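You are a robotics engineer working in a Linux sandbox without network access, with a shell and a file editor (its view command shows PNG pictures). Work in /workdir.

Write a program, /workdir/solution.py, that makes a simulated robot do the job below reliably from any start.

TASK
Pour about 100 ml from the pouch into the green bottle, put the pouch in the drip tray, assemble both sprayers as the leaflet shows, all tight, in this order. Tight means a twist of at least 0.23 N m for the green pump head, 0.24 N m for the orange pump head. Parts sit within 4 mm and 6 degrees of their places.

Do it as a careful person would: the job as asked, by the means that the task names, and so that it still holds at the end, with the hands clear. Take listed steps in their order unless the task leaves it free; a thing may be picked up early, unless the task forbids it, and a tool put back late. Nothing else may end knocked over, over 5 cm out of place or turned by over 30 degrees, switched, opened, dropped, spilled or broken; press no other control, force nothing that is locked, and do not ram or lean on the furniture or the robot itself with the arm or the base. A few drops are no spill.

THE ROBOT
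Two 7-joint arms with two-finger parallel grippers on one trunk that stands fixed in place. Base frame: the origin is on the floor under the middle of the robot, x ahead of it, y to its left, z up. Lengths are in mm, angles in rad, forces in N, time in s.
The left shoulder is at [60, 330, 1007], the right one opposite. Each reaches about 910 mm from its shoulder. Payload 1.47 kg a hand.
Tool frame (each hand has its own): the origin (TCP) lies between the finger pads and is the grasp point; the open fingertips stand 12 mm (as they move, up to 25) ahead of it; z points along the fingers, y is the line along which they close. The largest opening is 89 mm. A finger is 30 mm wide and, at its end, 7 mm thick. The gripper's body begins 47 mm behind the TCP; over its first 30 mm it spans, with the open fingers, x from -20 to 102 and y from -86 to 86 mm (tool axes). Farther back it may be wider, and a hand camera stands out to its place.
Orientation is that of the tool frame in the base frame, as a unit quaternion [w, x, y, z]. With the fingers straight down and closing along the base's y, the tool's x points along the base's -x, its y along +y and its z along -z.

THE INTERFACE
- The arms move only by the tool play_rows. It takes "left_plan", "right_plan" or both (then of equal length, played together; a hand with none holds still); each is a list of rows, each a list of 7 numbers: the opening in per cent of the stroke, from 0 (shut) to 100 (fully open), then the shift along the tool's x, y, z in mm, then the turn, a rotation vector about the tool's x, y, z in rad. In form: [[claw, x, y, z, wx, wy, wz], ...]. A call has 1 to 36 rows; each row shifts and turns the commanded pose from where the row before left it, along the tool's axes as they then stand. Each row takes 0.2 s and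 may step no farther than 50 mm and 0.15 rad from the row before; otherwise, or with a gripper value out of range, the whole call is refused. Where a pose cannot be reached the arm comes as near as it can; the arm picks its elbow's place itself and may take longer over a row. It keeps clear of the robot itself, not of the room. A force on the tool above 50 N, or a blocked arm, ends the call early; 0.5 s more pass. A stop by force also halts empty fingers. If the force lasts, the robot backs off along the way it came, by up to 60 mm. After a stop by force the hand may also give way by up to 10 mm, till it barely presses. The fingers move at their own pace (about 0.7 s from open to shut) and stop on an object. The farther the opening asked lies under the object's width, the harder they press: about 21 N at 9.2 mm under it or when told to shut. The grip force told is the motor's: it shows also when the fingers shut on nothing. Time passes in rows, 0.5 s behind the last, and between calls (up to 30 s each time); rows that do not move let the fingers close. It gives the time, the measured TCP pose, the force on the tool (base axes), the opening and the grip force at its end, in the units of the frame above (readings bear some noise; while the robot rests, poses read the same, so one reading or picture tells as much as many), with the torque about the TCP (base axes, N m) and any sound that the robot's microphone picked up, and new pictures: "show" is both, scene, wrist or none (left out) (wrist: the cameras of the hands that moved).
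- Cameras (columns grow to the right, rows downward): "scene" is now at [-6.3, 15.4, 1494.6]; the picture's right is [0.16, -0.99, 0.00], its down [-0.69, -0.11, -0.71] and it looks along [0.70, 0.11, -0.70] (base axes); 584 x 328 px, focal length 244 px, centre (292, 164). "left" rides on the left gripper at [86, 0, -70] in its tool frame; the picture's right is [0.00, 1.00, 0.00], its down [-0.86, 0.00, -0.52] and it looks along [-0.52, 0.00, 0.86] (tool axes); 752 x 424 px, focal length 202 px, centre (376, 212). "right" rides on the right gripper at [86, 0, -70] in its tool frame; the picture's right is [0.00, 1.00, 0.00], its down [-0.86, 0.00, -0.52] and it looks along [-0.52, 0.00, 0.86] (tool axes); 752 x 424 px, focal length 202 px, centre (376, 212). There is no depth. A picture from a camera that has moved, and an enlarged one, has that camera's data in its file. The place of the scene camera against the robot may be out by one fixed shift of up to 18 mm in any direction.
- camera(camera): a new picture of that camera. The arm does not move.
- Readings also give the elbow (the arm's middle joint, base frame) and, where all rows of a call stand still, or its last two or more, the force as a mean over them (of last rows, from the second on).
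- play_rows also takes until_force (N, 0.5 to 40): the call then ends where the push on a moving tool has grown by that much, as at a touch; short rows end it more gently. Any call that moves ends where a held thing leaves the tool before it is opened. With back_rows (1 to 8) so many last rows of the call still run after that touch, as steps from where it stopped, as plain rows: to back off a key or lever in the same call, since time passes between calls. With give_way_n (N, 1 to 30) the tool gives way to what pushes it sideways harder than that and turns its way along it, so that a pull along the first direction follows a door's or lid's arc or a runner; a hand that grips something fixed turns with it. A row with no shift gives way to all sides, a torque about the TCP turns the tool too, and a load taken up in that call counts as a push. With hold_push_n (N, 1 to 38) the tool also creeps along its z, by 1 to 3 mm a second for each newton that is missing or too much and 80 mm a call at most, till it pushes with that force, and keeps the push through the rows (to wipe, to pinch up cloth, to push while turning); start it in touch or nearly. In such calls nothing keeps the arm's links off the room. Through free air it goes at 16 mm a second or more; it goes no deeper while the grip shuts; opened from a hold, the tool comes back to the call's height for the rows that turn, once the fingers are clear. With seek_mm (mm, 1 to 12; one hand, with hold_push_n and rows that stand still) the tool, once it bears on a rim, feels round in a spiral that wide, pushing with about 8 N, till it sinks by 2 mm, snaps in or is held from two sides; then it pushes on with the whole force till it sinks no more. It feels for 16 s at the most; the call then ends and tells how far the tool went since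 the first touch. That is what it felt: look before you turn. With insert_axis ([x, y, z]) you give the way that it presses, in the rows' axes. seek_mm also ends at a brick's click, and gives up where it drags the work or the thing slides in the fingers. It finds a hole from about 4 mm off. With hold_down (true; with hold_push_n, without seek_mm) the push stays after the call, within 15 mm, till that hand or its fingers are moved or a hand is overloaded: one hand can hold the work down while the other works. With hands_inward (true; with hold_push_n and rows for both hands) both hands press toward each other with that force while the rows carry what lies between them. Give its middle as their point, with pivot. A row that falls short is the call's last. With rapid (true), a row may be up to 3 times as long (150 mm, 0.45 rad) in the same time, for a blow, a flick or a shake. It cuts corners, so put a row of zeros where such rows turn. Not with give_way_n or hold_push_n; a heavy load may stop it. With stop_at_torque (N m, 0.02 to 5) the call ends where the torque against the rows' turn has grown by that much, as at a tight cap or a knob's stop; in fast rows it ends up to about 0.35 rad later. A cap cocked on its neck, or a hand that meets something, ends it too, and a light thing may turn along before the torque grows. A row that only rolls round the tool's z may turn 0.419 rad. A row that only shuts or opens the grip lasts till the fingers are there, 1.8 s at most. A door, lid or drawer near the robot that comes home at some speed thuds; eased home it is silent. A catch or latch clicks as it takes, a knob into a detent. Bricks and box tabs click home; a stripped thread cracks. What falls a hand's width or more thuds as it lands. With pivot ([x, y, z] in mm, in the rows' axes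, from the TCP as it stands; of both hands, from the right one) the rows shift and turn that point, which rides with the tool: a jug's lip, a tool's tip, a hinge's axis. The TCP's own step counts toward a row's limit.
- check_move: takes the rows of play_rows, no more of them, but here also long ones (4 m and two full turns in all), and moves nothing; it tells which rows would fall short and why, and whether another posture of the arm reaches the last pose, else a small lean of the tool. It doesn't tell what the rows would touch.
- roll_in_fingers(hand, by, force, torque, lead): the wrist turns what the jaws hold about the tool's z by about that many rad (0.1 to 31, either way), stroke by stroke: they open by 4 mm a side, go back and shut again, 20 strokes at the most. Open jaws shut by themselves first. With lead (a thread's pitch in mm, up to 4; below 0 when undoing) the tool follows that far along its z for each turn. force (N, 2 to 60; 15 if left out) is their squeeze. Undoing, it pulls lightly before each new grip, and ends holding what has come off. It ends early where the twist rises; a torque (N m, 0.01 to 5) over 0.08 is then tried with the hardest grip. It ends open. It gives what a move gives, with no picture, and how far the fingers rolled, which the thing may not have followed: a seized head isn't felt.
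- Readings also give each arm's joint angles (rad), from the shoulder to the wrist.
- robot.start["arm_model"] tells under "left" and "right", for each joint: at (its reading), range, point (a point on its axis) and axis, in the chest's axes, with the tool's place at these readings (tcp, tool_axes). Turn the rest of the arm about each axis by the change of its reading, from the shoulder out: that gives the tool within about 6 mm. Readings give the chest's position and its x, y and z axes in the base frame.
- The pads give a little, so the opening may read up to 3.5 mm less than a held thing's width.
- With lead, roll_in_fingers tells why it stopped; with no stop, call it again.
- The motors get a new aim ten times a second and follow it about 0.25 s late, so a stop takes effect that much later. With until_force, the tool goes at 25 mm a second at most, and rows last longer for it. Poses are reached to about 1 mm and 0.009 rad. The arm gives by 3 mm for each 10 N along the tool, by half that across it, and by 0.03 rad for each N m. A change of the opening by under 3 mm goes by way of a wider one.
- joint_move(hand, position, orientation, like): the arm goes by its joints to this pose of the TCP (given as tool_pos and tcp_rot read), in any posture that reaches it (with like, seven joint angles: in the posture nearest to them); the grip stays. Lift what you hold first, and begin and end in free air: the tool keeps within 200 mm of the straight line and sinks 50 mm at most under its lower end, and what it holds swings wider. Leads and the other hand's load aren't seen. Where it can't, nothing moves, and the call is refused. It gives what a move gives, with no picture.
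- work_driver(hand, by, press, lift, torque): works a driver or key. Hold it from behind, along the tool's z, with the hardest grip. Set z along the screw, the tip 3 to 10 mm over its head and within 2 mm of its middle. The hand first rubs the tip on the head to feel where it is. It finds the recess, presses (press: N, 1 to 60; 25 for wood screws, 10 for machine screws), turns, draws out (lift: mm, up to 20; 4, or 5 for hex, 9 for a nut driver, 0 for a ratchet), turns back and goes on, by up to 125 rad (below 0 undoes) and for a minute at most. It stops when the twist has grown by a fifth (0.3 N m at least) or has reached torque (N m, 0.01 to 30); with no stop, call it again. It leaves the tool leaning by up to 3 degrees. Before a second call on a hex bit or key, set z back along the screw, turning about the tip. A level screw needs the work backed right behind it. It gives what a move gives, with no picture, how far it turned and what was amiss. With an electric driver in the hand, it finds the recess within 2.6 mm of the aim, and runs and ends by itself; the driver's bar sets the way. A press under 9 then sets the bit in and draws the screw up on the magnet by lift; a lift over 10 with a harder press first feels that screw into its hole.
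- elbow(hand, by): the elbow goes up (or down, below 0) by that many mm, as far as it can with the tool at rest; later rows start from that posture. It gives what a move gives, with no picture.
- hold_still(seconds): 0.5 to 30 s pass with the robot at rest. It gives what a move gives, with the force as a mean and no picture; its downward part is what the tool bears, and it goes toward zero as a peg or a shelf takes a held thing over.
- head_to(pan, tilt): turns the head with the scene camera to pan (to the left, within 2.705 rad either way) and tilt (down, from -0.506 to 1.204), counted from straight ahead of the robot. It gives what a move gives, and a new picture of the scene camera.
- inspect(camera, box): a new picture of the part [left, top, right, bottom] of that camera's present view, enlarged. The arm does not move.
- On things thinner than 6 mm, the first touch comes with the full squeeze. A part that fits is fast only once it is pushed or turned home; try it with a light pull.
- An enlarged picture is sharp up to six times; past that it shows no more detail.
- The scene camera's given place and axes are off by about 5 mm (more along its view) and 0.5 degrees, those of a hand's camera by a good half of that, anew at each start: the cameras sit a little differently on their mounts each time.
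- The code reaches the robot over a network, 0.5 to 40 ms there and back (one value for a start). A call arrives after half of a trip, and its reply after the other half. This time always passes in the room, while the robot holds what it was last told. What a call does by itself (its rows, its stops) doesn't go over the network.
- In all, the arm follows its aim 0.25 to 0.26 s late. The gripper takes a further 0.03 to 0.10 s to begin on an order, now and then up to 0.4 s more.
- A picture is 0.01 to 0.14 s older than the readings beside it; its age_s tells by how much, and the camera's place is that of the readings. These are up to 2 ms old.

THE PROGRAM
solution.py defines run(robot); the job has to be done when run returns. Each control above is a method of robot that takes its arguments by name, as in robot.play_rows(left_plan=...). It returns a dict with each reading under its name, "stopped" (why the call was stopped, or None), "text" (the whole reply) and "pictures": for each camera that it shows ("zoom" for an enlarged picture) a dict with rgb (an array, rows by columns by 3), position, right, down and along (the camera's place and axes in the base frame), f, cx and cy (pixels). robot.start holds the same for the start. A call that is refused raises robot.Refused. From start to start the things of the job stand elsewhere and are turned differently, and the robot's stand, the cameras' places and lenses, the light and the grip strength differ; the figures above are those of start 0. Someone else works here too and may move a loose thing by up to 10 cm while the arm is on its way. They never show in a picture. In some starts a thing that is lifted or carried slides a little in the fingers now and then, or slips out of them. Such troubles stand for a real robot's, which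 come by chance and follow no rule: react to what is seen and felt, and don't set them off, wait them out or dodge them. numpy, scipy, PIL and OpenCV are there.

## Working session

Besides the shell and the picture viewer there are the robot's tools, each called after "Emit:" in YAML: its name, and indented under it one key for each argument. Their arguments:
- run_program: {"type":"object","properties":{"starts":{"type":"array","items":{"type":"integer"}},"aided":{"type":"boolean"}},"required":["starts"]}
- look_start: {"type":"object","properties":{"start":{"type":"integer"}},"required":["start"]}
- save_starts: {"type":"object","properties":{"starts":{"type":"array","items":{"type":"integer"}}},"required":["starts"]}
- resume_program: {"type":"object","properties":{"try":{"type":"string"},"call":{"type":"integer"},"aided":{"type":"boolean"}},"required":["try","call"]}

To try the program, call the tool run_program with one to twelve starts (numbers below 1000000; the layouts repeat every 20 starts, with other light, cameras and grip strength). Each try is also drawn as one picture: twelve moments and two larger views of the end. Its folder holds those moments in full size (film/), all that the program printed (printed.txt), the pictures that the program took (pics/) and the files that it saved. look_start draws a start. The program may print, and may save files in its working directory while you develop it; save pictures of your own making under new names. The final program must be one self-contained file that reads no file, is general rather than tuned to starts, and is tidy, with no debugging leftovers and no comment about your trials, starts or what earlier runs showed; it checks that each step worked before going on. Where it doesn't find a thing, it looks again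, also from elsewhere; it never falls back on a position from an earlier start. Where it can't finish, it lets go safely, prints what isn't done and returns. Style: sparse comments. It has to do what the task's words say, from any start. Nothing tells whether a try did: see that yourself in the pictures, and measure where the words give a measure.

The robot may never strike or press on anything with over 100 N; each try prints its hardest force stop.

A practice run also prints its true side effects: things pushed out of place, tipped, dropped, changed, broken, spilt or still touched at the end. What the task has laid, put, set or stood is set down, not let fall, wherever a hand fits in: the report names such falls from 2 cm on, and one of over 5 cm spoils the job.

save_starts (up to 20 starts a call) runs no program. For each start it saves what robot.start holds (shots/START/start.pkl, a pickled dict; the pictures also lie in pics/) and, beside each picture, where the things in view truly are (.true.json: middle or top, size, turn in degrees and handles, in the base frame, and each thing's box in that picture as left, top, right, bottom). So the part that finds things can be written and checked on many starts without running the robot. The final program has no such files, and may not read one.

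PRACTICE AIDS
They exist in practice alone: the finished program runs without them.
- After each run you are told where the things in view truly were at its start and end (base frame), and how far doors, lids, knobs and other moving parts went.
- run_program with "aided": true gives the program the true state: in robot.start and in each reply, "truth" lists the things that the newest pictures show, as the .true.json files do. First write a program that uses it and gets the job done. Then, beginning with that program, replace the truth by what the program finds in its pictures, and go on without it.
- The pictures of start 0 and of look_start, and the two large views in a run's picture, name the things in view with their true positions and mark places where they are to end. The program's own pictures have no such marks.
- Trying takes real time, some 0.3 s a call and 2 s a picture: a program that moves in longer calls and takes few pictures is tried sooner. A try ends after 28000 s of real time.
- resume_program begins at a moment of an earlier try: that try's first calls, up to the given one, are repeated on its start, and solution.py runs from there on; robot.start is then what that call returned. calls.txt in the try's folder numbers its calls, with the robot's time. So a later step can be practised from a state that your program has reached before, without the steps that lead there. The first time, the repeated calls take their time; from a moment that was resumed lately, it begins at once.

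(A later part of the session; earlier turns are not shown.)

View /workdir/tmp/a.png

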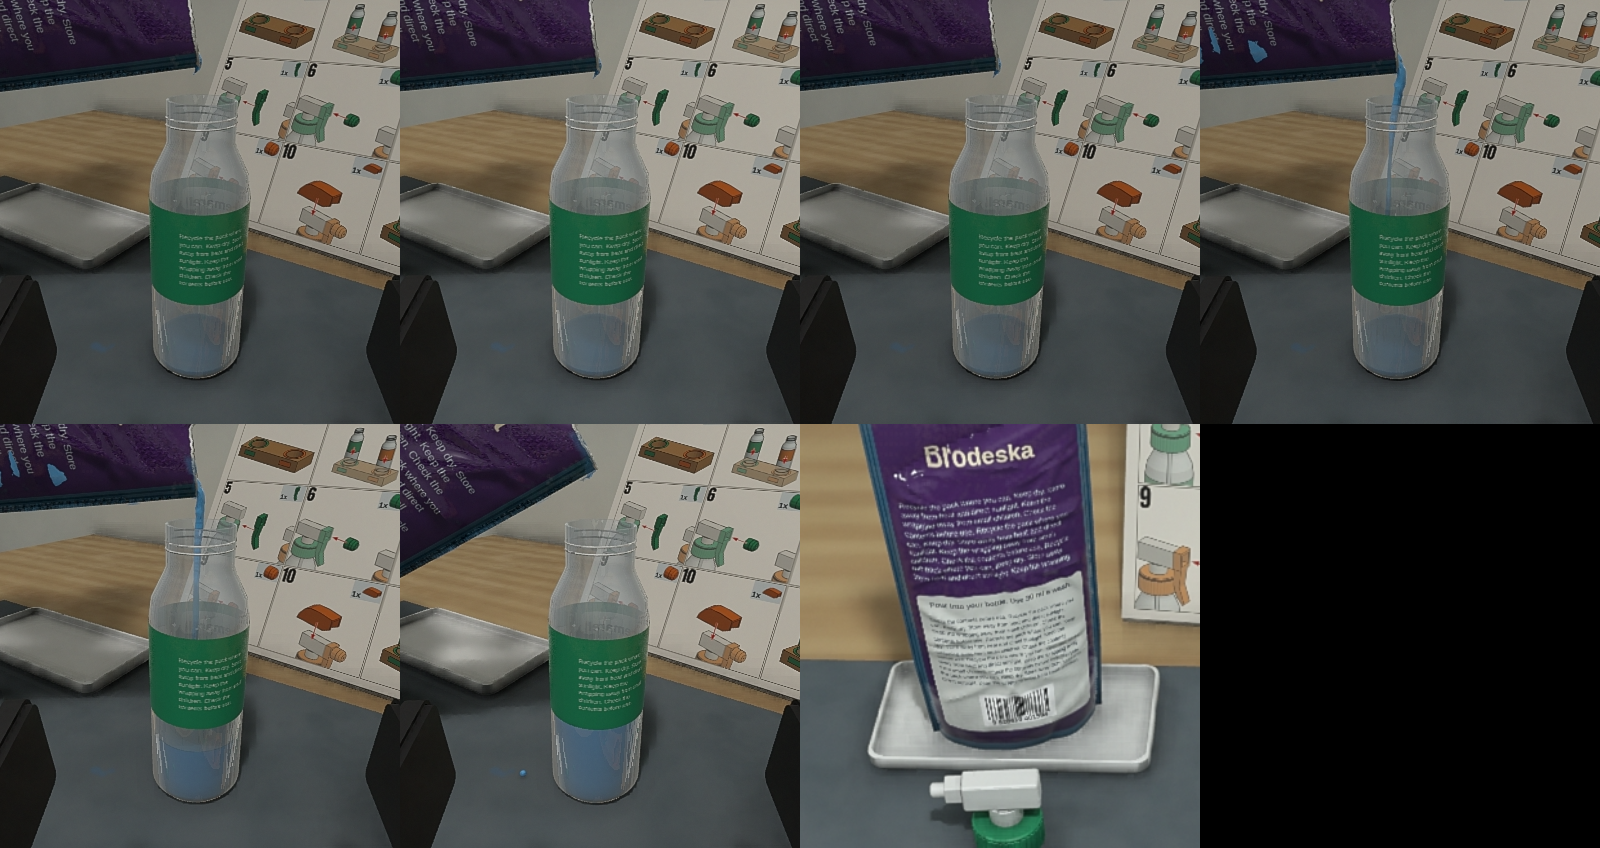

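```bash
cd /workdir; ls; wc -l dev/src/* dev/x/*; cat dev/src/10_geom.py dev/src/20_models.py
```

```text
__pycache__
dev
last.sh
lg.sh
pics
runs
shots
solution.py
start0
tmp
truth_all.py
  178 dev/src/10_geom.py
   78 dev/src/20_models.py
  168 dev/src/40_kin.py
  256 dev/src/50_hand.py
  125 dev/x/cell0.py
   14 dev/x/dbg1.py
   13 dev/x/dbg2.py
   18 dev/x/dbg3.py
   16 dev/x/fit0.py
   27 dev/x/p1.py
   35 dev/x/p10.py
   35 dev/x/p11.py
   53 dev/x/p12.py
   18 dev/x/p2.py
   25 dev/x/p3.py
   22 dev/x/p4.py
   13 dev/x/p5.py
    9 dev/x/p6.py
   23 dev/x/p7.py
   19 dev/x/p8.py
   17 dev/x/p9.py
 1162 total
"""Fill the green bottle from the pouch, stow the pouch and assemble both sprayers.

Poses are 4x4 matrices in the base frame; lengths are in mm.
"""
import itertools
import time

import cv2
import numpy as np
from scipy import ndimage
from scipy.sparse import csgraph
from scipy.spatial.transform import Rotation

X, Y, Z = np.eye(3)
rad = np.radians
CHANCE = np.random.default_rng(0)


class Trouble(Exception):
    """A step did not work out."""


# ---------------------------------------------------------------- geometry

def norm(v):
    return np.sqrt(np.sum(np.square(v), axis=-1))


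def unit(v):
    return v / np.maximum(norm(v), 1e-9)[..., None]


def dot(a, b):
    return np.sum(a * b, axis=-1)


def wrap(angle):
    return (angle + np.pi) % (2 * np.pi) - np.pi


def heading(angle):
    return np.stack([np.cos(angle), np.sin(angle), np.zeros_like(angle)], -1)


def bearing(v):
    return np.arctan2(v[..., 1], v[..., 0])


def rot(v):
    v = np.array(v, float)
    return Rotation.from_rotvec(v.reshape(-1, 3)).as_matrix().reshape(v.shape + (3,))


def rotvec(R):
    return Rotation.from_matrix(np.array(R).reshape(-1, 3, 3)).as_rotvec().reshape(R.shape[:-1])


def pose(p=(0, 0, 0), R=np.eye(3)):
    p = np.asarray(p, float)
    T = np.zeros(np.broadcast_shapes(p.shape[:-1], R.shape[:-2]) + (4, 4))
    T[..., :3, :3], T[..., :3, 3], T[..., 3, 3] = R, p, 1
    return T


def turn(v):
    return pose(R=rot(v))


def upright(p, yaw):
    return pose(p, rot(np.multiply.outer(yaw, Z)))


def axes(z, x):
    """Rotation with the given z axis and its x axis as near to x as can be."""
    z = unit(z)
    x = unit(x - z * dot(x, z)[..., None])
    return np.stack(np.broadcast_arrays(x, np.cross(z, x), z), -1)


def inv(T):
    return np.linalg.inv(T)


def at(T):
    return T[..., :3, 3]


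def apply(T, points):
    points = np.asarray(points, float)
    origin = at(T) if points.ndim == 1 else at(T)[..., None, :]
    return points @ np.swapaxes(T[..., :3, :3], -1, -2) + origin


def shifted(T, v):
    return pose(at(T) + v, T[..., :3, :3])


def backed(T, distance):
    return shifted(T, -distance * T[..., :3, 2])


def about(point, v):
    """The turn by rotation vector v about a point."""
    return pose(point) @ turn(v) @ pose(-point)


def twist(A, B):
    """Rotation vector, in the base frame, that turns A into B."""
    return rotvec(B[..., :3, :3] @ np.swapaxes(A[..., :3, :3], -1, -2))


def lean(T):
    return np.arccos(np.clip(T[..., 2, 2], -1, 1))


def between(keys, step, angle):
    """Poses along straight legs through the key poses (axis -3), the first one included."""
    out = [keys[..., 0, :, :]]
    for k in range(1, keys.shape[-3]):
        A, B = keys[..., k - 1, :, :], keys[..., k, :, :]
        d, w = at(B) - at(A), twist(A, B)
        n = int(np.ceil(max(norm(d).max() / step, norm(w).max() / angle, 1)))
        out += [pose(at(A) + d * i / n, rot(w * i / n) @ A[..., :3, :3]) for i in range(1, n + 1)]
    return np.stack(out, -3)


def legs(*keys):
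    return np.stack(np.broadcast_arrays(*keys), -3)


class Solid:
    """A box whose upright edges are grown by a radius; with no width it is a cylinder."""

    def __init__(self, T, half, radius=0.0):
        self.T, self.half, self.radius = T, np.array(half, float), radius

    def moved(self, T, pad=0.0):
        return Solid(T @ self.T, self.half + pad * Z, self.radius + pad)

    def extent(self):
        return np.abs(self.T[:3, :3]) @ (self.half + self.radius * (X + Y))

    def distance(self, points):
        d = np.abs((points - at(self.T)) @ self.T[:3, :3]) - self.half
        side = norm(np.maximum(d[..., :2], 0)) + np.minimum(d[..., :2].max(-1), 0) - self.radius
        outside = np.hypot(np.maximum(side, 0), np.maximum(d[..., 2], 0))
        return outside + np.minimum(np.maximum(side, d[..., 2]), 0)


def block(low, high):
    low, high = np.array(low, float), np.array(high, float)
    return Solid(pose((low + high) / 2), np.abs(high - low) / 2)


def rod(a, b, radius):
    a, b = np.array(a, float), np.array(b, float)
    side = X if abs(unit(b - a)[0]) < 0.9 else Y
    return Solid(pose((a + b) / 2, axes(b - a, side)), [0, 0, norm(b - a) / 2], radius)


ROOMY = 20.0


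def clearance(centres, radii, solids):
    """Least gap, up to ROOMY, between each set of balls (axis -2) and the solids."""
    points = centres.reshape(-1, 3)
    r = np.broadcast_to(radii, centres.shape[:-1]).ravel()
    gap = np.full(len(points), ROOMY)
    x, y, z = np.ascontiguousarray(points.T)
    bottom = z - r - ROOMY
    for solid in solids:
        middle, extent = at(solid.T), solid.extent()
        near = np.flatnonzero(bottom < middle[2] + extent[2])
        near = near[np.abs(y[near] - middle[1]) < r[near] + extent[1] + ROOMY]
        near = near[np.abs(x[near] - middle[0]) < r[near] + extent[0] + ROOMY]
        if len(near):
            gap[near] = np.minimum(gap[near], solid.distance(points[near]) - r[near])
    return gap.reshape(centres.shape[:-1]).min(-1)


# ---------------------------------------------------------------- the things

TABLE, MAT = 740.0, 749.0


def beads(a, b, radius):
    """Rows of x, y, z, radius for a string of balls from a to b."""
    count = int(np.ceil(norm(np.subtract(a, b)) / radius)) + 1
    return np.linspace([*a, radius], [*b, radius], count)


def post(radius, low, high):
    return rod(low * Z, high * Z, radius)


class Shape:
    def __init__(self, solids, balls=()):
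        self.solids = solids
        self.balls = np.vstack([np.zeros((0, 4)), *balls])


SHAPES = {
    "bottle": Shape([post(26, 0, 122), post(17, 122, 150)],
                    [beads([0, 0, 26], [0, 0, 104], 26), beads([0, 0, 133], [0, 0, 133], 17)]
                    + [beads([x, -13, 8], [x, 13, 8], 8) for x in (-13, 13)]),
    "tube": Shape([post(3.5, 0, 140), post(16.5, 139, 144), post(6.5, 144, 156)],
                  [beads([0, 0, 4], [0, 0, 130], 4)]),
    "head": Shape([post(21, 0, 22), post(9, 22, 34), block([-22, -8, 32], [24, 8, 52]),
                   block([24, -6, 36], [42, 6, 48])],
                  [beads([x, -9, 9], [x, 9, 9], 9) for x in (-9, 9)]
                  + [beads([-14, 0, 42], [34, 0, 42], 9)]),
    "trigger": Shape([block([-31.5, -9.5, 0], [-10.7, 9.5, 10]), block([-10.7, -6.5, 0], [31.5, 6.5, 14])],
                     [beads([-27, y, 5], [-15, y, 5], 5) for y in (-4.5, 4.5)]
                     + [beads([-8, 0, 6], [26, 0, 10], 6)]),
    "nozzle": Shape([post(9, 0, 17)], [beads([0, 0, 8.5], [0, 0, 8.5], 8.5)]),
    "hood": Shape([block([-30.5, -11.5, 0], [30.5, 11.5, 25])],
                  [beads([-20, 0, 12], [20, 0, 12], 11.5)]),
    "holder": Shape([block([-120, -42, 0], [120, 42, 38])],
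                    [beads([-103, y, 19], [103, y, 19], 19) for y in (-25, 25)]),
    "pouch": Shape([block([-52, -28, 0], [52, 28, 125]), block([-60, -20, 125], [60, 20, 190]),
                    block([-63, -10, 190], [63, 10, 251])],
                   [beads([x, 0, 26], [x * 1.2, 0, 170], 26) for x in (-28, 0, 28)]
                   + [beads([-50, 0, z], [50, 0, z], 14) for z in (208, 237)]),
    "stand": Shape([block([-48, -32, 0], [48, 32, 162])]),
    "tray": Shape([block([-87, -44.5, 0], [87, 44.5, 12])]),
    "mat": Shape([block([-175, -450, 0], [175, 450, 9])]),
}


class Thing:
    """Something on the table or in a hand. What is seated on it rides along."""

    def __init__(self, kind, colour=None):
        self.kind, self.colour, self.shape = kind, colour, SHAPES[kind]
        self.T = None
        self.riders = []
        self.wet = kind == "pouch"

    def __str__(self):
        return f"{self.colour} {self.kind}" if self.colour else self.kind

    def family(self):
        return [self] + [thing for rider in self.riders for thing in rider.family()]

    def move(self, T):
        for rider in self.riders:
            rider.move(T @ inv(self.T) @ rider.T)
        self.T = T

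    def solids(self):
        return [] if self.T is None else [solid.moved(self.T) for solid in self.shape.solids]

    def balls(self):
        """Balls that cover it and its riders, in its own frame."""
        return np.vstack([np.column_stack([apply(inv(self.T) @ thing.T, thing.shape.balls[:, :3]),
                                           thing.shape.balls[:, 3]]) for thing in self.family()])
```

```bash
cd /workdir; cat dev/src/40_kin.py dev/src/50_hand.py
```

```text
# ---------------------------------------------------------------- arm model

UPPER, FORE, WRIST = (52.5, 293.0), (77.5, 342.5), (76.0, 247.0)  # sideways offset, length
STRETCH = 640.0
UNBENT = 0.1  # below this angle of joint 6 the wrist is bent back
STROKE = 88.9
LENS = pose([86, 0, -70], axes(np.array([-0.517, 0, 0.856]), Y))


def tip(width):
    """How far the fingertips stand ahead of the TCP at this opening."""
    return np.sqrt(55.0 ** 2 - (width / 2 - 9) ** 2) - 30


def knuckle(width):
    return 47 + 0.38 * width, -41 - 0.08 * width - 0.0024 * width ** 2


def hand_balls(width):
    """Rows of x, y, z, radius that cover the hand, in the tool frame."""
    t, y = tip(width), width / 2
    ky, kz = knuckle(width)
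    half = [(x, y + 3.5, t - z, 3.5) for x in (-11.5, 0, 11.5) for z in (3.5, 11)]
    half += [(x, y + 7, t - z, 8) for x in (-8, 8) for z in (18, 31)]
    half += [(0, y + 9, t - 45, 14), (0, (y + 9 + ky) / 2, (t - 45 + kz) / 2, 12),
             (0, ky, kz, 12), (0, ky - 15, kz - 14, 12), (0, 11, -67, 25), (0, 32, -67, 25),
             (0, 24, -95, 33), (0, 14, -128, 41), (0, 46, -160, 16)]
    middle = [(0, 0, -165, 45), (0, 0, -205, 50), (0, 0, -268, 62),
              (90, 0, -82, 23), (65, 0, -103, 14), (48, 0, -115, 14)]
    return np.vstack([half, np.array(half) * [1, -1, 1, 1], middle])


def hand_solids(width):
    t, y = tip(width), width / 2
    ky, kz = knuckle(width)
    return [block([-15, y, t - 52], [15, y + 15, t]), block([-15, -y, t - 52], [15, -y - 15, t]),
            block([-9, -ky - 7, kz - 25], [9, ky + 7, kz + 14]),
            block([-22, -51, -80], [22, 51, -47]), block([-37, -51, -175], [37, 51, -80]),
            block([72, -14, -99], [107, 14, -65]), rod([85, 0, -88], [30, 0, -128], 9),
            rod([0, 0, -175], [0, 0, -315], 48)]


def spin(a, b, angle):
    c, s = np.cos(angle)[..., None], np.sin(angle)[..., None]
    return c * a + s * b, c * b - s * a


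def swing(a, b, axis):
    return np.arctan2(dot(np.cross(a, b), axis), dot(a, b))


class Linkage:
    """Kinematics of one arm. Every method takes batches."""

    def __init__(self, model, chest):
        self.shoulder = np.array(model["point"][0]) + chest
        flip = np.sign(model["axis"][0][2])
        self.signs = np.array([flip, 1, flip, 1, flip, 1, flip])
        self.low, self.high = np.array(model["range"]).T

    def forward(self, q):
        """Tool pose, and a point on and the direction of each joint's axis."""
        x, y, z, shoulder = (np.broadcast_to(v, q.shape[:-1] + (3,))
                             for v in (X, Y, Z, self.shoulder))
        directions = [z]
        x, y = spin(x, y, q[..., 0])
        z, x = spin(z, x, q[..., 1])
        directions += [y, z]
        x, y = spin(x, y, q[..., 2])
        elbow = shoulder + UPPER[0] * x + UPPER[1] * z
        z, x = spin(z, x, q[..., 3])
        directions += [y, z]
        wrist = elbow - FORE[0] * x + FORE[1] * z
        x, y = spin(x, y, q[..., 4])
        z, x = spin(z, x, q[..., 5])
        directions += [y, z]
        tcp = wrist - WRIST[0] * x + WRIST[1] * z
        x, y = spin(-x, -y, q[..., 6])
        points = np.stack([shoulder, shoulder, shoulder, elbow, wrist, wrist, tcp], -2)
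        return pose(tcp, np.stack([x, y, z], -1)), points, np.stack(directions, -2)

    def tool(self, q):
        return self.forward(q)[0]

    def balls(self, q):
        T, points, directions = self.forward(q)
        elbow, wrist = points[..., 3, :], points[..., 4, :]
        hinge, fore, side = (directions[..., i, :] for i in (3, 4, 5))
        balls = [(wrist - a * fore - b * side, r) for a, b, r in (
            (0, 0, 58), (0, 48, 56), (58, 68, 56), (115, 50, 58), (80, 0, 52), (165, 0, 58),
            (230, 0, 60), (300, 0, 66))]
        balls += [((wrist + at(backed(T, WRIST[1] + 15))) / 2, 60), (elbow, 75),
                  (elbow - 70 * hinge, 70), ((elbow + self.shoulder) / 2, 80)]
        return np.stack([c for c, _ in balls], -2), np.array([r for _, r in balls], float)

    def solids(self, q):
        _, points, directions = self.forward(q)
        elbow, wrist = points[3:5]
        hinge, fore, side = directions[3:6]
        return [rod(wrist + 35 * side, wrist - 95 * side, 50), rod(wrist, wrist - 370 * fore, 55),
                rod(wrist - 65 * side, wrist - 65 * side - 150 * fore, 48),
                rod(elbow + 55 * hinge, elbow - 120 * hinge, 70), rod(self.shoulder, elbow, 80)]

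    def slack(self, T):
        """How much farther the arm could stretch at this tool pose."""
        d = at(backed(T, WRIST[1])) - self.shoulder
        along = dot(d, T[..., :3, 2])
        across = np.sqrt(np.maximum(dot(d, d) - along ** 2, 0))
        return STRETCH - np.hypot(along, across - WRIST[0])

    def postures(self, T, count=3):
        """The most comfortable distinct joint vectors for each pose, and their costs."""
        T = T[:, None]
        q7 = np.tile(np.linspace(-2.9, 2.9, 49), 2)
        branch = np.repeat([1, -1], 49)
        x6, y6 = spin(-T[..., :3, 0], -T[..., :3, 1], -q7)
        d = at(backed(T, WRIST[1])) + WRIST[0] * x6 - self.shoulder
        span, d = norm(d), unit(d)
        upper, fore = np.hypot(*UPPER), np.hypot(*FORE)
        bend = np.arccos(np.clip((span ** 2 - upper ** 2 - fore ** 2) / (2 * upper * fore), -1, 1))
        q4 = bend + np.arctan2(*UPPER) + np.arctan2(*FORE)
        dip = np.arctan2(upper * np.sin(bend), fore + upper * np.cos(bend)) + np.arctan2(*FORE)
        left = unit(np.cross(Z, d))
        up = np.cross(d, left)
        a, b = dot(up, y6), dot(left, y6)
        ratio = dot(d, y6) / np.tan(dip) / np.maximum(np.hypot(a, b), 1e-9)
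        swivel = wrap(np.arctan2(b, a) + branch * np.arccos(np.clip(ratio, -1, 1)))
        up, y4 = spin(up, left, swivel)
        z5 = spin(d, up, -dip)[0]
        z3 = spin(d, up, q4 - dip)[0]
        y2 = unit(np.cross(Z, z3))
        y2 = y2 * np.sign(dot(y2, y4 + left))[..., None]
        q = np.stack([swing(Y, y2, Z), swing(Z, z3, y2), swing(y2, y4, z3), q4, swing(y4, y6, z5),
                      swing(z5, T[..., :3, 2], y6), np.broadcast_to(q7, q4.shape)], -1)
        margin = np.minimum(q - self.low, self.high - q).min(-1)
        cost = (swivel ** 2 + q ** 2 @ [0, 0, 0.2, 0, 0.08, 0, 0.08]
                + np.maximum(UNBENT - q[..., 5], 0) * (0.3 + 0.3 * q[..., 4] ** 2)
                + 3 * np.maximum(0.4 - margin, 0) + np.maximum(span - STRETCH + 25, 0) / 25)
        cost[(np.abs(ratio) > 1) | (span > STRETCH) | (span < 230) | (margin < 0.1)
             | (np.abs(swivel) > 1.6) | (q[..., 5] > 2.3)] = np.inf
        rows, picks, costs = np.arange(len(q)), [], []
        for _ in range(count):
            best = cost.argmin(1)
            picks.append(q[rows, best])
            costs.append(cost[rows, best])
            cost[np.abs(q - picks[-1][:, None])[..., 4:].max(-1) < 0.45] = np.inf
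        return np.stack(picks, 1), np.stack(costs, 1)

    def track(self, q, path):
        """Joint paths that follow the tool paths as the controller does, and which are sound."""
        out, sound = [q], np.ones(len(q), bool)
        for k in range(1, path.shape[1]):
            errors = []
            for _ in range(3):
                T, points, directions = self.forward(q)
                e = np.hstack([(at(path[:, k]) - at(T)) / 300,
                               np.cross(T[:, :3, :3], path[:, k, :3, :3], axis=1).sum(2) / 2])
                J = np.concatenate([np.cross(directions, at(T)[:, None] - points) / 300,
                                    directions], -1)
                gram = np.swapaxes(J, 1, 2) @ J + 1e-4 * np.eye(6)
                q = q + np.clip((J @ np.linalg.solve(gram, e[..., None]))[..., 0], -0.5, 0.5)
                errors.append(norm(e))
            sound &= (errors[-1] < 0.004) & (np.abs(q - out[-1]).max(1) < 9 * errors[0] + 0.02)
            sound &= np.minimum(q - self.low, self.high - q).min(1) > 0.08
            out.append(q)
        return np.stack(out, 1), sound


# ---------------------------------------------------------------- moving an arm

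TABLE_TOP = block([455, -900, TABLE - 60], [1250, 900, TABLE])
FURNITURE = [block([965, -900, TABLE], [1250, 900, 1020]),  # the leaflet stands somewhere here
             block([-200, -200, 0], [110, 200, 1000]), post(60, 1000, 1400), post(110, 1400, 1600),
             block([500, -900, 1520], [1250, 900, 2000])]


def cover(width, load=None, hold=None):
    """Centres (a set for each hold) and radii of balls round a hand and its load, in the tool frame."""
    own = hand_balls(width)
    if load is None:
        return own[:, :3], own[:, 3]
    extra = load.balls()
    held = apply(hold, extra[:, :3])
    centres = np.broadcast_to(own[:, :3], held.shape[:-2] + own[:, :3].shape)
    return np.concatenate([centres, held], -2), np.append(own[:, 3], extra[:, 3])


class Space:
    """What a hand has to keep clear of. It may come close to the ground and to `near` things."""

    def __init__(self, hand, near=(), skip=(), alone=False):
        cell = hand.cell
        skip = [*skip, *(hand.load.family() if hand.load else [])]
        things = [thing for thing in cell.things if thing not in skip]
        near = [cell.mat, *near]
        self.close = [TABLE_TOP] + [s for t in things if t in near for s in t.solids()]
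        self.wide = FURNITURE + [s for t in things if t not in near for s in t.solids()]
        self.wide += cell.unseen + ([] if alone else hand.other.solids())

    def gap(self, centres, radii):
        touch = clearance(centres, radii, self.close)
        return np.minimum(clearance(centres, radii, self.wide), np.where(touch < -0.3, touch, ROOMY))


class Hand:
    def __init__(self, cell, name, start):
        self.cell, self.name = cell, name
        self.side = 1 if name == "left" else -1
        self.link = Linkage(start["arm_model"][name], start["chest position"])
        self.other = self.load = self.hold = None
        self.read(start)
        self.aim, self.opening = self.T, self.width
        self.rest = np.array([0.5 * self.side, -0.3, 0, 1.85, 0, 1.4, 0])

    def read(self, reply):
        def reading(key):
            return np.array(reply[f"{self.name}_{key}"], float)

        self.T = pose(reading("tool_pos"), Rotation.from_quat(np.roll(reading("tcp_rot"), -1)).as_matrix())
        self.q = reading("joint angles") * self.link.signs
        self.width, self.torque = float(reading("width")), reading("torque")
        self.force = reading("mean force" if f"{self.name}_mean force" in reply else "force")
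        if self.load:
            self.load.move(self.T @ self.hold)

    def solids(self):
        return [s.moved(self.T) for s in hand_solids(self.width)] + self.link.solids(self.q)

    def balls(self):
        return cover(self.width, self.load, self.hold)

    def rows(self, path):
        steps = inv(path[:-1]) @ path[1:]
        claw = np.full(len(steps), np.clip(self.opening / STROKE * 100, 0, 100))
        return np.column_stack([claw, at(steps), rotvec(steps[:, :3, :3])]).tolist()

    def play(self, *keys, step=40.0, angle=0.13, **options):
        """Move along straight legs through the key poses."""
        path = [self.aim]
        for key in keys:
            path += list(between(legs(path[-1], key), step, angle)[1:])
        for first in range(0, len(path) - 1, 36):
            part = np.array(path[first:first + 37])
            reply = self.cell.call("play_rows", **{f"{self.name}_plan": self.rows(part)}, **options)
            cut_short = reply["stopped"] or "out of reach" in reply["text"]
            yielded = "hold_push_n" in options or "give_way_n" in options
            self.aim = self.T if cut_short or yielded else part[-1]
            if cut_short:
                break
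        return reply

    def go(self, *keys, **options):
        reply = self.play(*keys, **options)
        if reply["stopped"] or norm(at(self.T) - at(keys[-1])) > 8:
            raise Trouble(f"the {self.name} arm fell short: {reply['stopped'] or 'out of reach'}")

    def settle(self, T, within=0.7):
        """Go to a pose in free air and take up what the arm falls short by."""
        self.go(T)
        for _ in range(2):
            if norm(at(T) - at(self.T)) > within:
                self.play(shifted(self.aim, 0.6 * (at(T) - at(self.T))))

    def grip(self, opening):
        self.opening = float(np.clip(opening, 0, STROKE))
        return self.play(self.aim)

    def jump(self, q):
        """Go to a posture by the joints, and tell whether the controller took the order."""
        T = self.link.tool(q)
        try:
            reply = self.cell.call(
                "joint_move", hand=self.name, position=at(T).tolist(), like=(q * self.link.signs).tolist(),
                orientation=np.roll(Rotation.from_matrix(T[:3, :3]).as_quat(), 1).tolist())
        except self.cell.robot.Refused:
            return False
        self.aim = self.T if reply["stopped"] else T
        if reply["stopped"]:
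            raise Trouble(f"the {self.name} arm was stopped: {reply['stopped']}")
        return True

    def sweep(self, start, end):
        """Take the tool along a way that is straight in joint space.

        joint_move keeps to such a way only if it is short and the wrist isn't bent back.
        """
        path = self.link.tool(np.linspace(start, end, 13))
        way = at(path)
        if end[5] > UNBENT:
            bulge = norm(way - np.linspace(way[0], way[-1], 13)).max()
            if bulge > 150 or way[:, 2].min() < way[[0, -1], 2].min() - 35:
                self.sweep(start, (start + end) / 2)
                self.sweep((start + end) / 2, end)
                return
            if self.jump(end):
                return
        rows = max(norm(np.diff(way, axis=0)).max() / 44, norm(twist(path[:-1], path[1:])).max() / 0.135)
        self.go(*self.link.tool(np.linspace(start, end, int(12 * rows) + 2)[1:]), step=49, angle=0.148)

    def rate(self, strokes, space, balls, bias=0.0, enough=6, least=2.0):
        """Cost of each stroke (a row of key poses), inf if it won't do, and its first posture.

        The likelier strokes are tried first, until enough of them are good.
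        """
        centres, radii = np.broadcast_to(balls[0], (len(strokes),) + balls[0].shape[-2:]), balls[1]
        slack = self.link.slack(strokes).min(1)
        bias = bias + np.where(slack > 0, np.maximum(30 - slack, 0) / 30, np.inf)
        order = np.argsort(bias)[:np.isfinite(bias).sum()]
        costs, firsts = np.full(len(strokes), np.inf), np.zeros((len(strokes), 7))
        for k in range(0, len(order), 48):
            if np.isfinite(costs).sum() >= enough:
                break
            some = order[k:k + 48]
            some = some[space.gap(apply(strokes[some], centres[some, None]), radii).min(1) > least]
            if len(some) == 0:
                continue
            Q, comfort = self.link.postures(strokes[some, 0])
            i, j = np.nonzero(np.isfinite(comfort))
            if len(i) == 0:
                continue
            path = between(strokes[some], 12, 0.1)
            gap = space.gap(apply(path, centres[some, None]), radii).min(1)[i]
            joints, sound = self.link.track(Q[i, j], between(strokes[some[i]], 50, 0.2))
            gap = np.minimum(gap, space.gap(*self.link.balls(joints)).min(1))
            comfort[i, j] += np.where(sound & (gap > least), 2 * (1 - gap / ROOMY) ** 2, np.inf)
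            comfort += 0.05 * np.abs(Q - self.q).max(-1)
            costs[some] = bias[some] + comfort.min(1)
            firsts[some] = Q[np.arange(len(some)), comfort.argmin(1)]
        return costs, firsts

    def begin(self, strokes, space, balls, bias=0.0, **options):
        """Travel to the start of the best of these strokes, and tell which it is."""
        costs, firsts = self.rate(strokes, space, balls, bias, **options)
        best = int(costs.argmin())
        if np.isinf(costs[best]):
            raise Trouble(f"the {self.name} arm has no room or reach")
        self.travel(firsts[best])
        return best

    def stopovers(self, goal, scattered):
        """Postures through which a way from here to the goal may lead."""
        anchors = np.linspace(self.q, goal, 5)
        T = self.link.tool(anchors)
        inward = unit((self.link.shoulder - at(T)) * (X + Y))
        ends = [backed(T, 50), backed(T, 110)]
        ends += [shifted(T, up * Z + back * inward) for up, back in (
            (50, 0), (110, 30), (200, 80), (300, 160), (40, 130), (130, 230))]
        nod = rot(0.6 * np.cross(Z, T[:, :3, 2]))
        ends += [pose(at(T) + up * Z, nod @ T[:, :3, :3]) for up in (30, 130)]
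        starts = np.tile(T, (len(ends), 1, 1))
        joints, sound = self.link.track(np.tile(anchors, (len(ends), 1)),
                                        between(legs(starts, np.vstack(ends)), 60, 1))
        homes = [np.append(self.rest[:n], q[n:]) for q in (self.q, goal) for n in (4, 6)]
        nodes = np.vstack([joints[sound, -1], homes, self.rest])
        seeds = CHANCE.choice(np.vstack([nodes, [self.q, goal] * 15]), scattered)
        extra = seeds + CHANCE.normal(size=seeds.shape) * [0.25, 0.2, 0.25, 0.2, 0.6, 0.5, 0.6]
        return np.vstack([nodes, np.clip(extra, self.link.low + 0.15, self.link.high - 0.15)])

    def route(self, goal, margin, scattered):
        """Postures that lead to the goal by joint moves with this much room, or None."""
        space, (centres, radii) = Space(self), self.balls()
        solids = space.close + space.wide

        def gaps(Q):
            return np.minimum(clearance(apply(self.link.tool(Q), centres), radii, solids),
                              clearance(*self.link.balls(Q), solids) + 8)

        def free(a, b):
            Q = np.linspace(a, b, int(np.abs(b - a) @ [40, 40, 30, 35, 20, 20, 8]) + 3)
            gap = gaps(Q)
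            ramp = np.arange(len(Q)) * 0.7 - 1.5
            if (gap < np.minimum(margin, np.minimum(gap[0] + ramp, gap[-1] + ramp[::-1]))).any():
                return False
            path = self.link.tool(np.linspace(a, b, len(Q) // 8 + 3))
            if self.load and self.load.wet:
                leans = lean(path @ self.hold)
                if leans.max() > max(leans[0], leans[-1]) + 0.2:
                    return False
            if b[5] > UNBENT:
                return True
            joints, sound = self.link.track(a[None], path[None])
            return sound[0] and np.abs(joints[0, -1] - b)[3:].max() < 0.2

        if free(self.q, goal):
            return [goal]
        nodes = self.stopovers(goal, scattered)
        nodes = np.vstack([self.q, goal, nodes[gaps(nodes) > margin]])
        lengths = 0.7 + norm(nodes[:, None] - nodes)
        checked = set()
        while True:
            previous = csgraph.dijkstra(lengths, indices=1, return_predecessors=True)[1]
            if previous[0] < 0:
                return None
            way = [0]
            while way[-1] != 1:
                way.append(previous[way[-1]])
            for a, b in zip(way, way[1:]):
                if (a, b) not in checked and not free(nodes[a], nodes[b]):
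                    lengths[b, a] = 0
                    break
                checked.add((a, b))
            else:
                return list(nodes[way[1:]])

    def travel(self, goal):
        if np.abs(goal - self.q).max() < 0.01:
            return
        way = self.route(goal, 18, 0) or self.route(goal, 10, 60) or self.route(goal, 6, 120)
        if way is None:
            raise Trouble(f"the {self.name} arm finds no way")
        for start, end in zip([self.q] + way, way):
            self.sweep(start, end)

    def park(self):
        self.travel(self.rest)

    def attach(self, thing):
        self.load, self.hold = thing, inv(self.T) @ thing.T

    def release(self, opening):
        self.load = self.hold = None
        self.grip(opening)
```

```bash
cd /workdir; cat dev/x/cell0.py; cat dev/mk.sh; cat lg.sh last.sh
```

```text
import pickle, builtins, os
_log=open('log.txt','w')
def print(*a): builtins.print(*a,file=_log,flush=True)
np.set_printoptions(precision=2, suppress=True, linewidth=200)
DOWN = np.diag([1.0, -1.0, -1.0])

def pinches(point, width, yaws, tilts, bite, floor=-np.inf):
    yaw, tilt = rad(np.array(list(itertools.product(yaws, tilts)), float)).T
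    R = rot(np.outer(yaw, Z)) @ rot(np.outer(-tilt, Y)) @ DOWN
    x = -np.clip(np.sin(2 * tilt) / 0.7, -1, 1) * max(15 - bite, 0)
    G = pose(point - R[..., 0] * x[:, None] - R[..., 2] * (tip(width) - bite), R)
    lowest = apply(G, [[-15, 0, tip(width)], [15, 0, tip(width)]])[..., 2].min(1)
    return shifted(G, np.outer(np.maximum(floor - lowest, 0), Z)), tilt

NAMES={'bottle':'bottle','head':'pump head','trigger':'trigger lever','nozzle':'nozzle','hood':'sprayer hood'}
MID={'bottle':[0,0,75],'head':[1,0,26],'trigger':[0,0,7],'nozzle':[0,0,8.4],'hood':[0,0,12.2],'holder':[0,0,19],'pouch':[0,0,125.4],'tube':[0,0,78],'tray':[0,0,4]}
class Cell:
    def __init__(self, robot):
        self.robot=robot; self.n=0
        self.left,self.right=self.hands=[Hand(self,n,robot.start) for n in ('left','right')]
        self.left.other,self.right.other=self.right,self.left
        self.unseen=[]; self.truth={}; self.note(robot.start); self.pics={}
        self.by={}
        for k,t in self.truth.items():
            kind=[a for a,b in {**NAMES,'holder':'holder','pouch':'pouch','tube':'tube','tray':'drip'}.items() if k.endswith(b)][0]
            col=k.split()[0] if k.split()[0] in('green','orange') else None
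            th=Thing(kind,col); th.key=k; self.by[str(th)]=th; self.cheat(th)
        a,b=self.by['green tube'].T,self.by['orange tube'].T
        st=Thing('stand'); st.T=upright([*((at(a)+at(b))/2)[:2],MAT],bearing(at(b)-at(a))); self.by['stand']=st
        self.mat=Thing('mat'); self.mat.T=pose([690,at(st.T)[1]+300,TABLE])
        self.things=[*self.by.values(),self.mat]
    def cheat(self,th):
        t=self.truth[th.key]
        th.T=upright(t.get('centre',t.get('top')),rad(t['yaw']))@pose(-np.array(MID[th.kind]))
    def note(self,r):
        tubes=[t for t in r.get('truth') or [] if t['name']=='dip tube']
        for t in r.get('truth') or []:
            if t['name']!='dip tube': self.truth[t['name']]=t
        for c,t in zip(('green','orange'),tubes): self.truth[c+' tube']=t
    def call(self,name,**k):
        assert self.n<400
        r=getattr(self.robot,name)(**k); self.n+=1; self.note(r)
        if 'left_tool_pos' in r:
            for h in self.hands: h.read(r)
            h=self.left if 'left_plan' in k or k.get('hand')=='left' else self.right
            ex=[l for l in r['text'].split('\n') if 'reach' in l or not l.startswith(('t:', 'left_', 'right_', 'chest', 'head pan','left joints allow','right joints allow'))]
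            print(f"#{self.n} t={r['t']:.1f} {name[:5]} {h.name[0]} p{at(h.T)} F{h.force} T{h.torque} w{h.width} oF{h.other.force} oT{h.other.torque}",' | '.join(ex))
        return r
    def show(self,*ns):
        for n in ns: print('   TRUE',n,{k:v for k,v in self.truth[self.by[n].key].items() if k not in('name','size','box')})
    def zoom(self,h,P,mag=6,tag=None):
        d=apply(inv(h.T@LENS),P)
        u,v=376+202.2*d[0]/d[2],212+202.2*d[1]/d[2]
        w,hh=376/mag,212/mag
        u=np.clip(u,w,752-w); v=np.clip(v,hh,424-hh)
        r=self.call('inspect',camera=h.name,box=[float(x) for x in (u-w,v-hh,u+w,v+hh)])
        print('   pic',self.n,tag)
        return r['pictures']['zoom']
    def szoom(b,P,mag=6):
        if not hasattr(b,'scene'): b.scene=b.call('camera',camera='scene')['pictures']['scene']
        c=b.scene
        d=np.asarray(P)-c['position']; u=c['cx']+c['f']*d@c['right']/(d@c['along']); v=c['cy']+c['f']*d@c['down']/(d@c['along'])
        w,h=292/mag,164/mag
        u=np.clip(u,w,584-w); v=np.clip(v,h,328-h)
        return b.call('inspect',camera='scene',box=[float(x) for x in (u-w,v-h,u+w,v+h)])['pictures']['zoom']
    def save(self,tag):
        r,self.robot=self.robot,None
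        st=dict(n=self.n,truth=self.truth,T={k:t.T for k,t in self.by.items()},key={k:getattr(t,'key',None) for k,t in self.by.items()},riders={k:[str(x) for x in t.riders] for k,t in self.by.items()},
                hands=[(h.aim,h.opening,str(h.load) if h.load else None,h.hold) for h in self.hands])
        pickle.dump(st,open(f'/workdir/tmp/state_{tag}.pkl','wb')); self.robot=r
        print('SAVED',tag,'at call',self.n)
    def pick(self,h,thing,G,bias,width,lift=40,near=(),open_by=16,squeeze=12):
        W=thing.T@G
        S=legs(backed(W,45),W,shifted(W,lift*Z))
        h.grip(width+open_by)
        t0=time.process_time()
        i=h.begin(S,Space(h,near=[thing,*near]),h.balls(),bias)
        print('  plan cpu',time.process_time()-t0,'tilt',np.degrees(np.arccos(-W[i,2,2])))
        h.settle(backed(W[i],4)); h.go(backed(h.aim,-4),step=10)
        h.grip(width-squeeze); h.attach(thing)
        h.go(shifted(h.aim,lift*Z),step=20)
    def put_strokes(self,W,lift):
        return legs(shifted(W,lift*Z),W,backed(W,45))
    def put_cost(self,h,goals,G,width,lift,near=(),skip=()):
        W=(goals[None]@G[:,None]).reshape(-1,4,4)
        return h.rate(self.put_strokes(W,lift),Space(h,near=near,skip=skip),cover(width+16),np.zeros(len(W)),enough=1e9)[0].reshape(len(G),-1).min(1)
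def resume(robot,start,tag):
    st=pickle.load(open(f'/workdir/tmp/state_{tag}.pkl','rb'))
    s0=pickle.load(open(f'/workdir/shots/{start}/start.pkl','rb'))
    c=Cell.__new__(Cell); c.robot=robot; c.n=0; c.truth=st['truth']; c.unseen=[]
    r=robot.hold_still(seconds=0.5)
    c.left,c.right=c.hands=[Hand(c,n,{**s0,**r}) for n in ('left','right')]
    c.left.other,c.right.other=c.right,c.left
    c.by={}
    for k,T in st['T'].items():
        w=k.split(); th=Thing(w[-1],w[0] if len(w)>1 else None); th.T=T; th.key=st['key'][k]; c.by[k]=th
    for k,v in st['riders'].items(): c.by[k].riders=[c.by[x] for x in v]
    c.mat=Thing('mat'); c.mat.T=pose([690,at(c.by['stand'].T)[1]+300,TABLE]); c.things=[*c.by.values(),c.mat]
    for h,(aim,op,ld,hold) in zip(c.hands,st['hands']): h.aim,h.opening,h.load,h.hold=aim,op,c.by[ld] if ld else None,hold
    c.n=st['n']+1
    return c
def spins(T,n=12): return T@turn(np.outer(np.arange(n)*2*np.pi/n,Z))
def eyes(P,dist,azs,els,rolls=(0,)):
    az,el,ro=rad(np.array(list(itertools.product(azs,els,rolls)),float)).T
    d=heading(az)*np.cos(el)[:,None]-np.outer(np.sin(el),Z)
    return pose(P-dist*d,axes(d,heading(az-np.pi/2)))@turn(np.outer(ro,Z))@inv(LENS)
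def peek(c,h,P,dist,azs,els,mag=6,tag=None,up=15):
    E=eyes(np.array(P,float),dist,azs,els)@LENS@turn(-rad(up)*X)@inv(LENS)
    h.begin(E[:,None],Space(h),h.balls(),np.arange(len(E))*0.1)
    return c.zoom(h,P,mag,tag)
def present(c,h,th,tag,views):
    o=h.other; out=[]
    P=np.array([450,0,1130.])
    s=h.side
    E=eyes(P,150,(90*s,),(0,))@LENS@turn(-rad(15)*X)@inv(LENS)
    o.begin(E[:,None],Space(o),o.balls())
    mid=h.hold@pose(MID[th.kind])
    for z,x in views:
        W=pose(P,axes(np.array(z,float)*[1,-s,1],np.array(x,float)*[1,-s,1]))@pose(-at(mid))
        try: h.begin(W[None,None],Space(h),h.balls())
        except Trouble as e: print('skip',z,x,e); continue
        out.append((c.zoom(o,at(h.T@mid),4,tag),c.zoom(h,at(h.T@mid),3,tag),h.T,o.T,h.hold))
    pickle.dump(out,open(f'/workdir/tmp/views_{tag}.pkl','wb'))
VIEWS=[((1,0,0),(0,0,1)),((.7,.7,0),(0,0,1)),((0.25,1,0),(0,0,1)),((1,0,0),(0,-1,0))]
#!/bin/bash
cd /workdir/dev; cat src/10_geom.py src/20_models.py src/40_kin.py src/50_hand.py x/cell0.py "$@" > ../solution.py; python3 -m py_compile ../solution.py
#!/bin/bash
cat ${1:-$(/workdir/last.sh)}/log.txt | sed 's/ oF.*oT\[[^]]*\]//; s/ T\[[^]]*\]//' | cut -c1-250 | grep -v ' pic '
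ls -d /workdir/runs/* | tail -1
```

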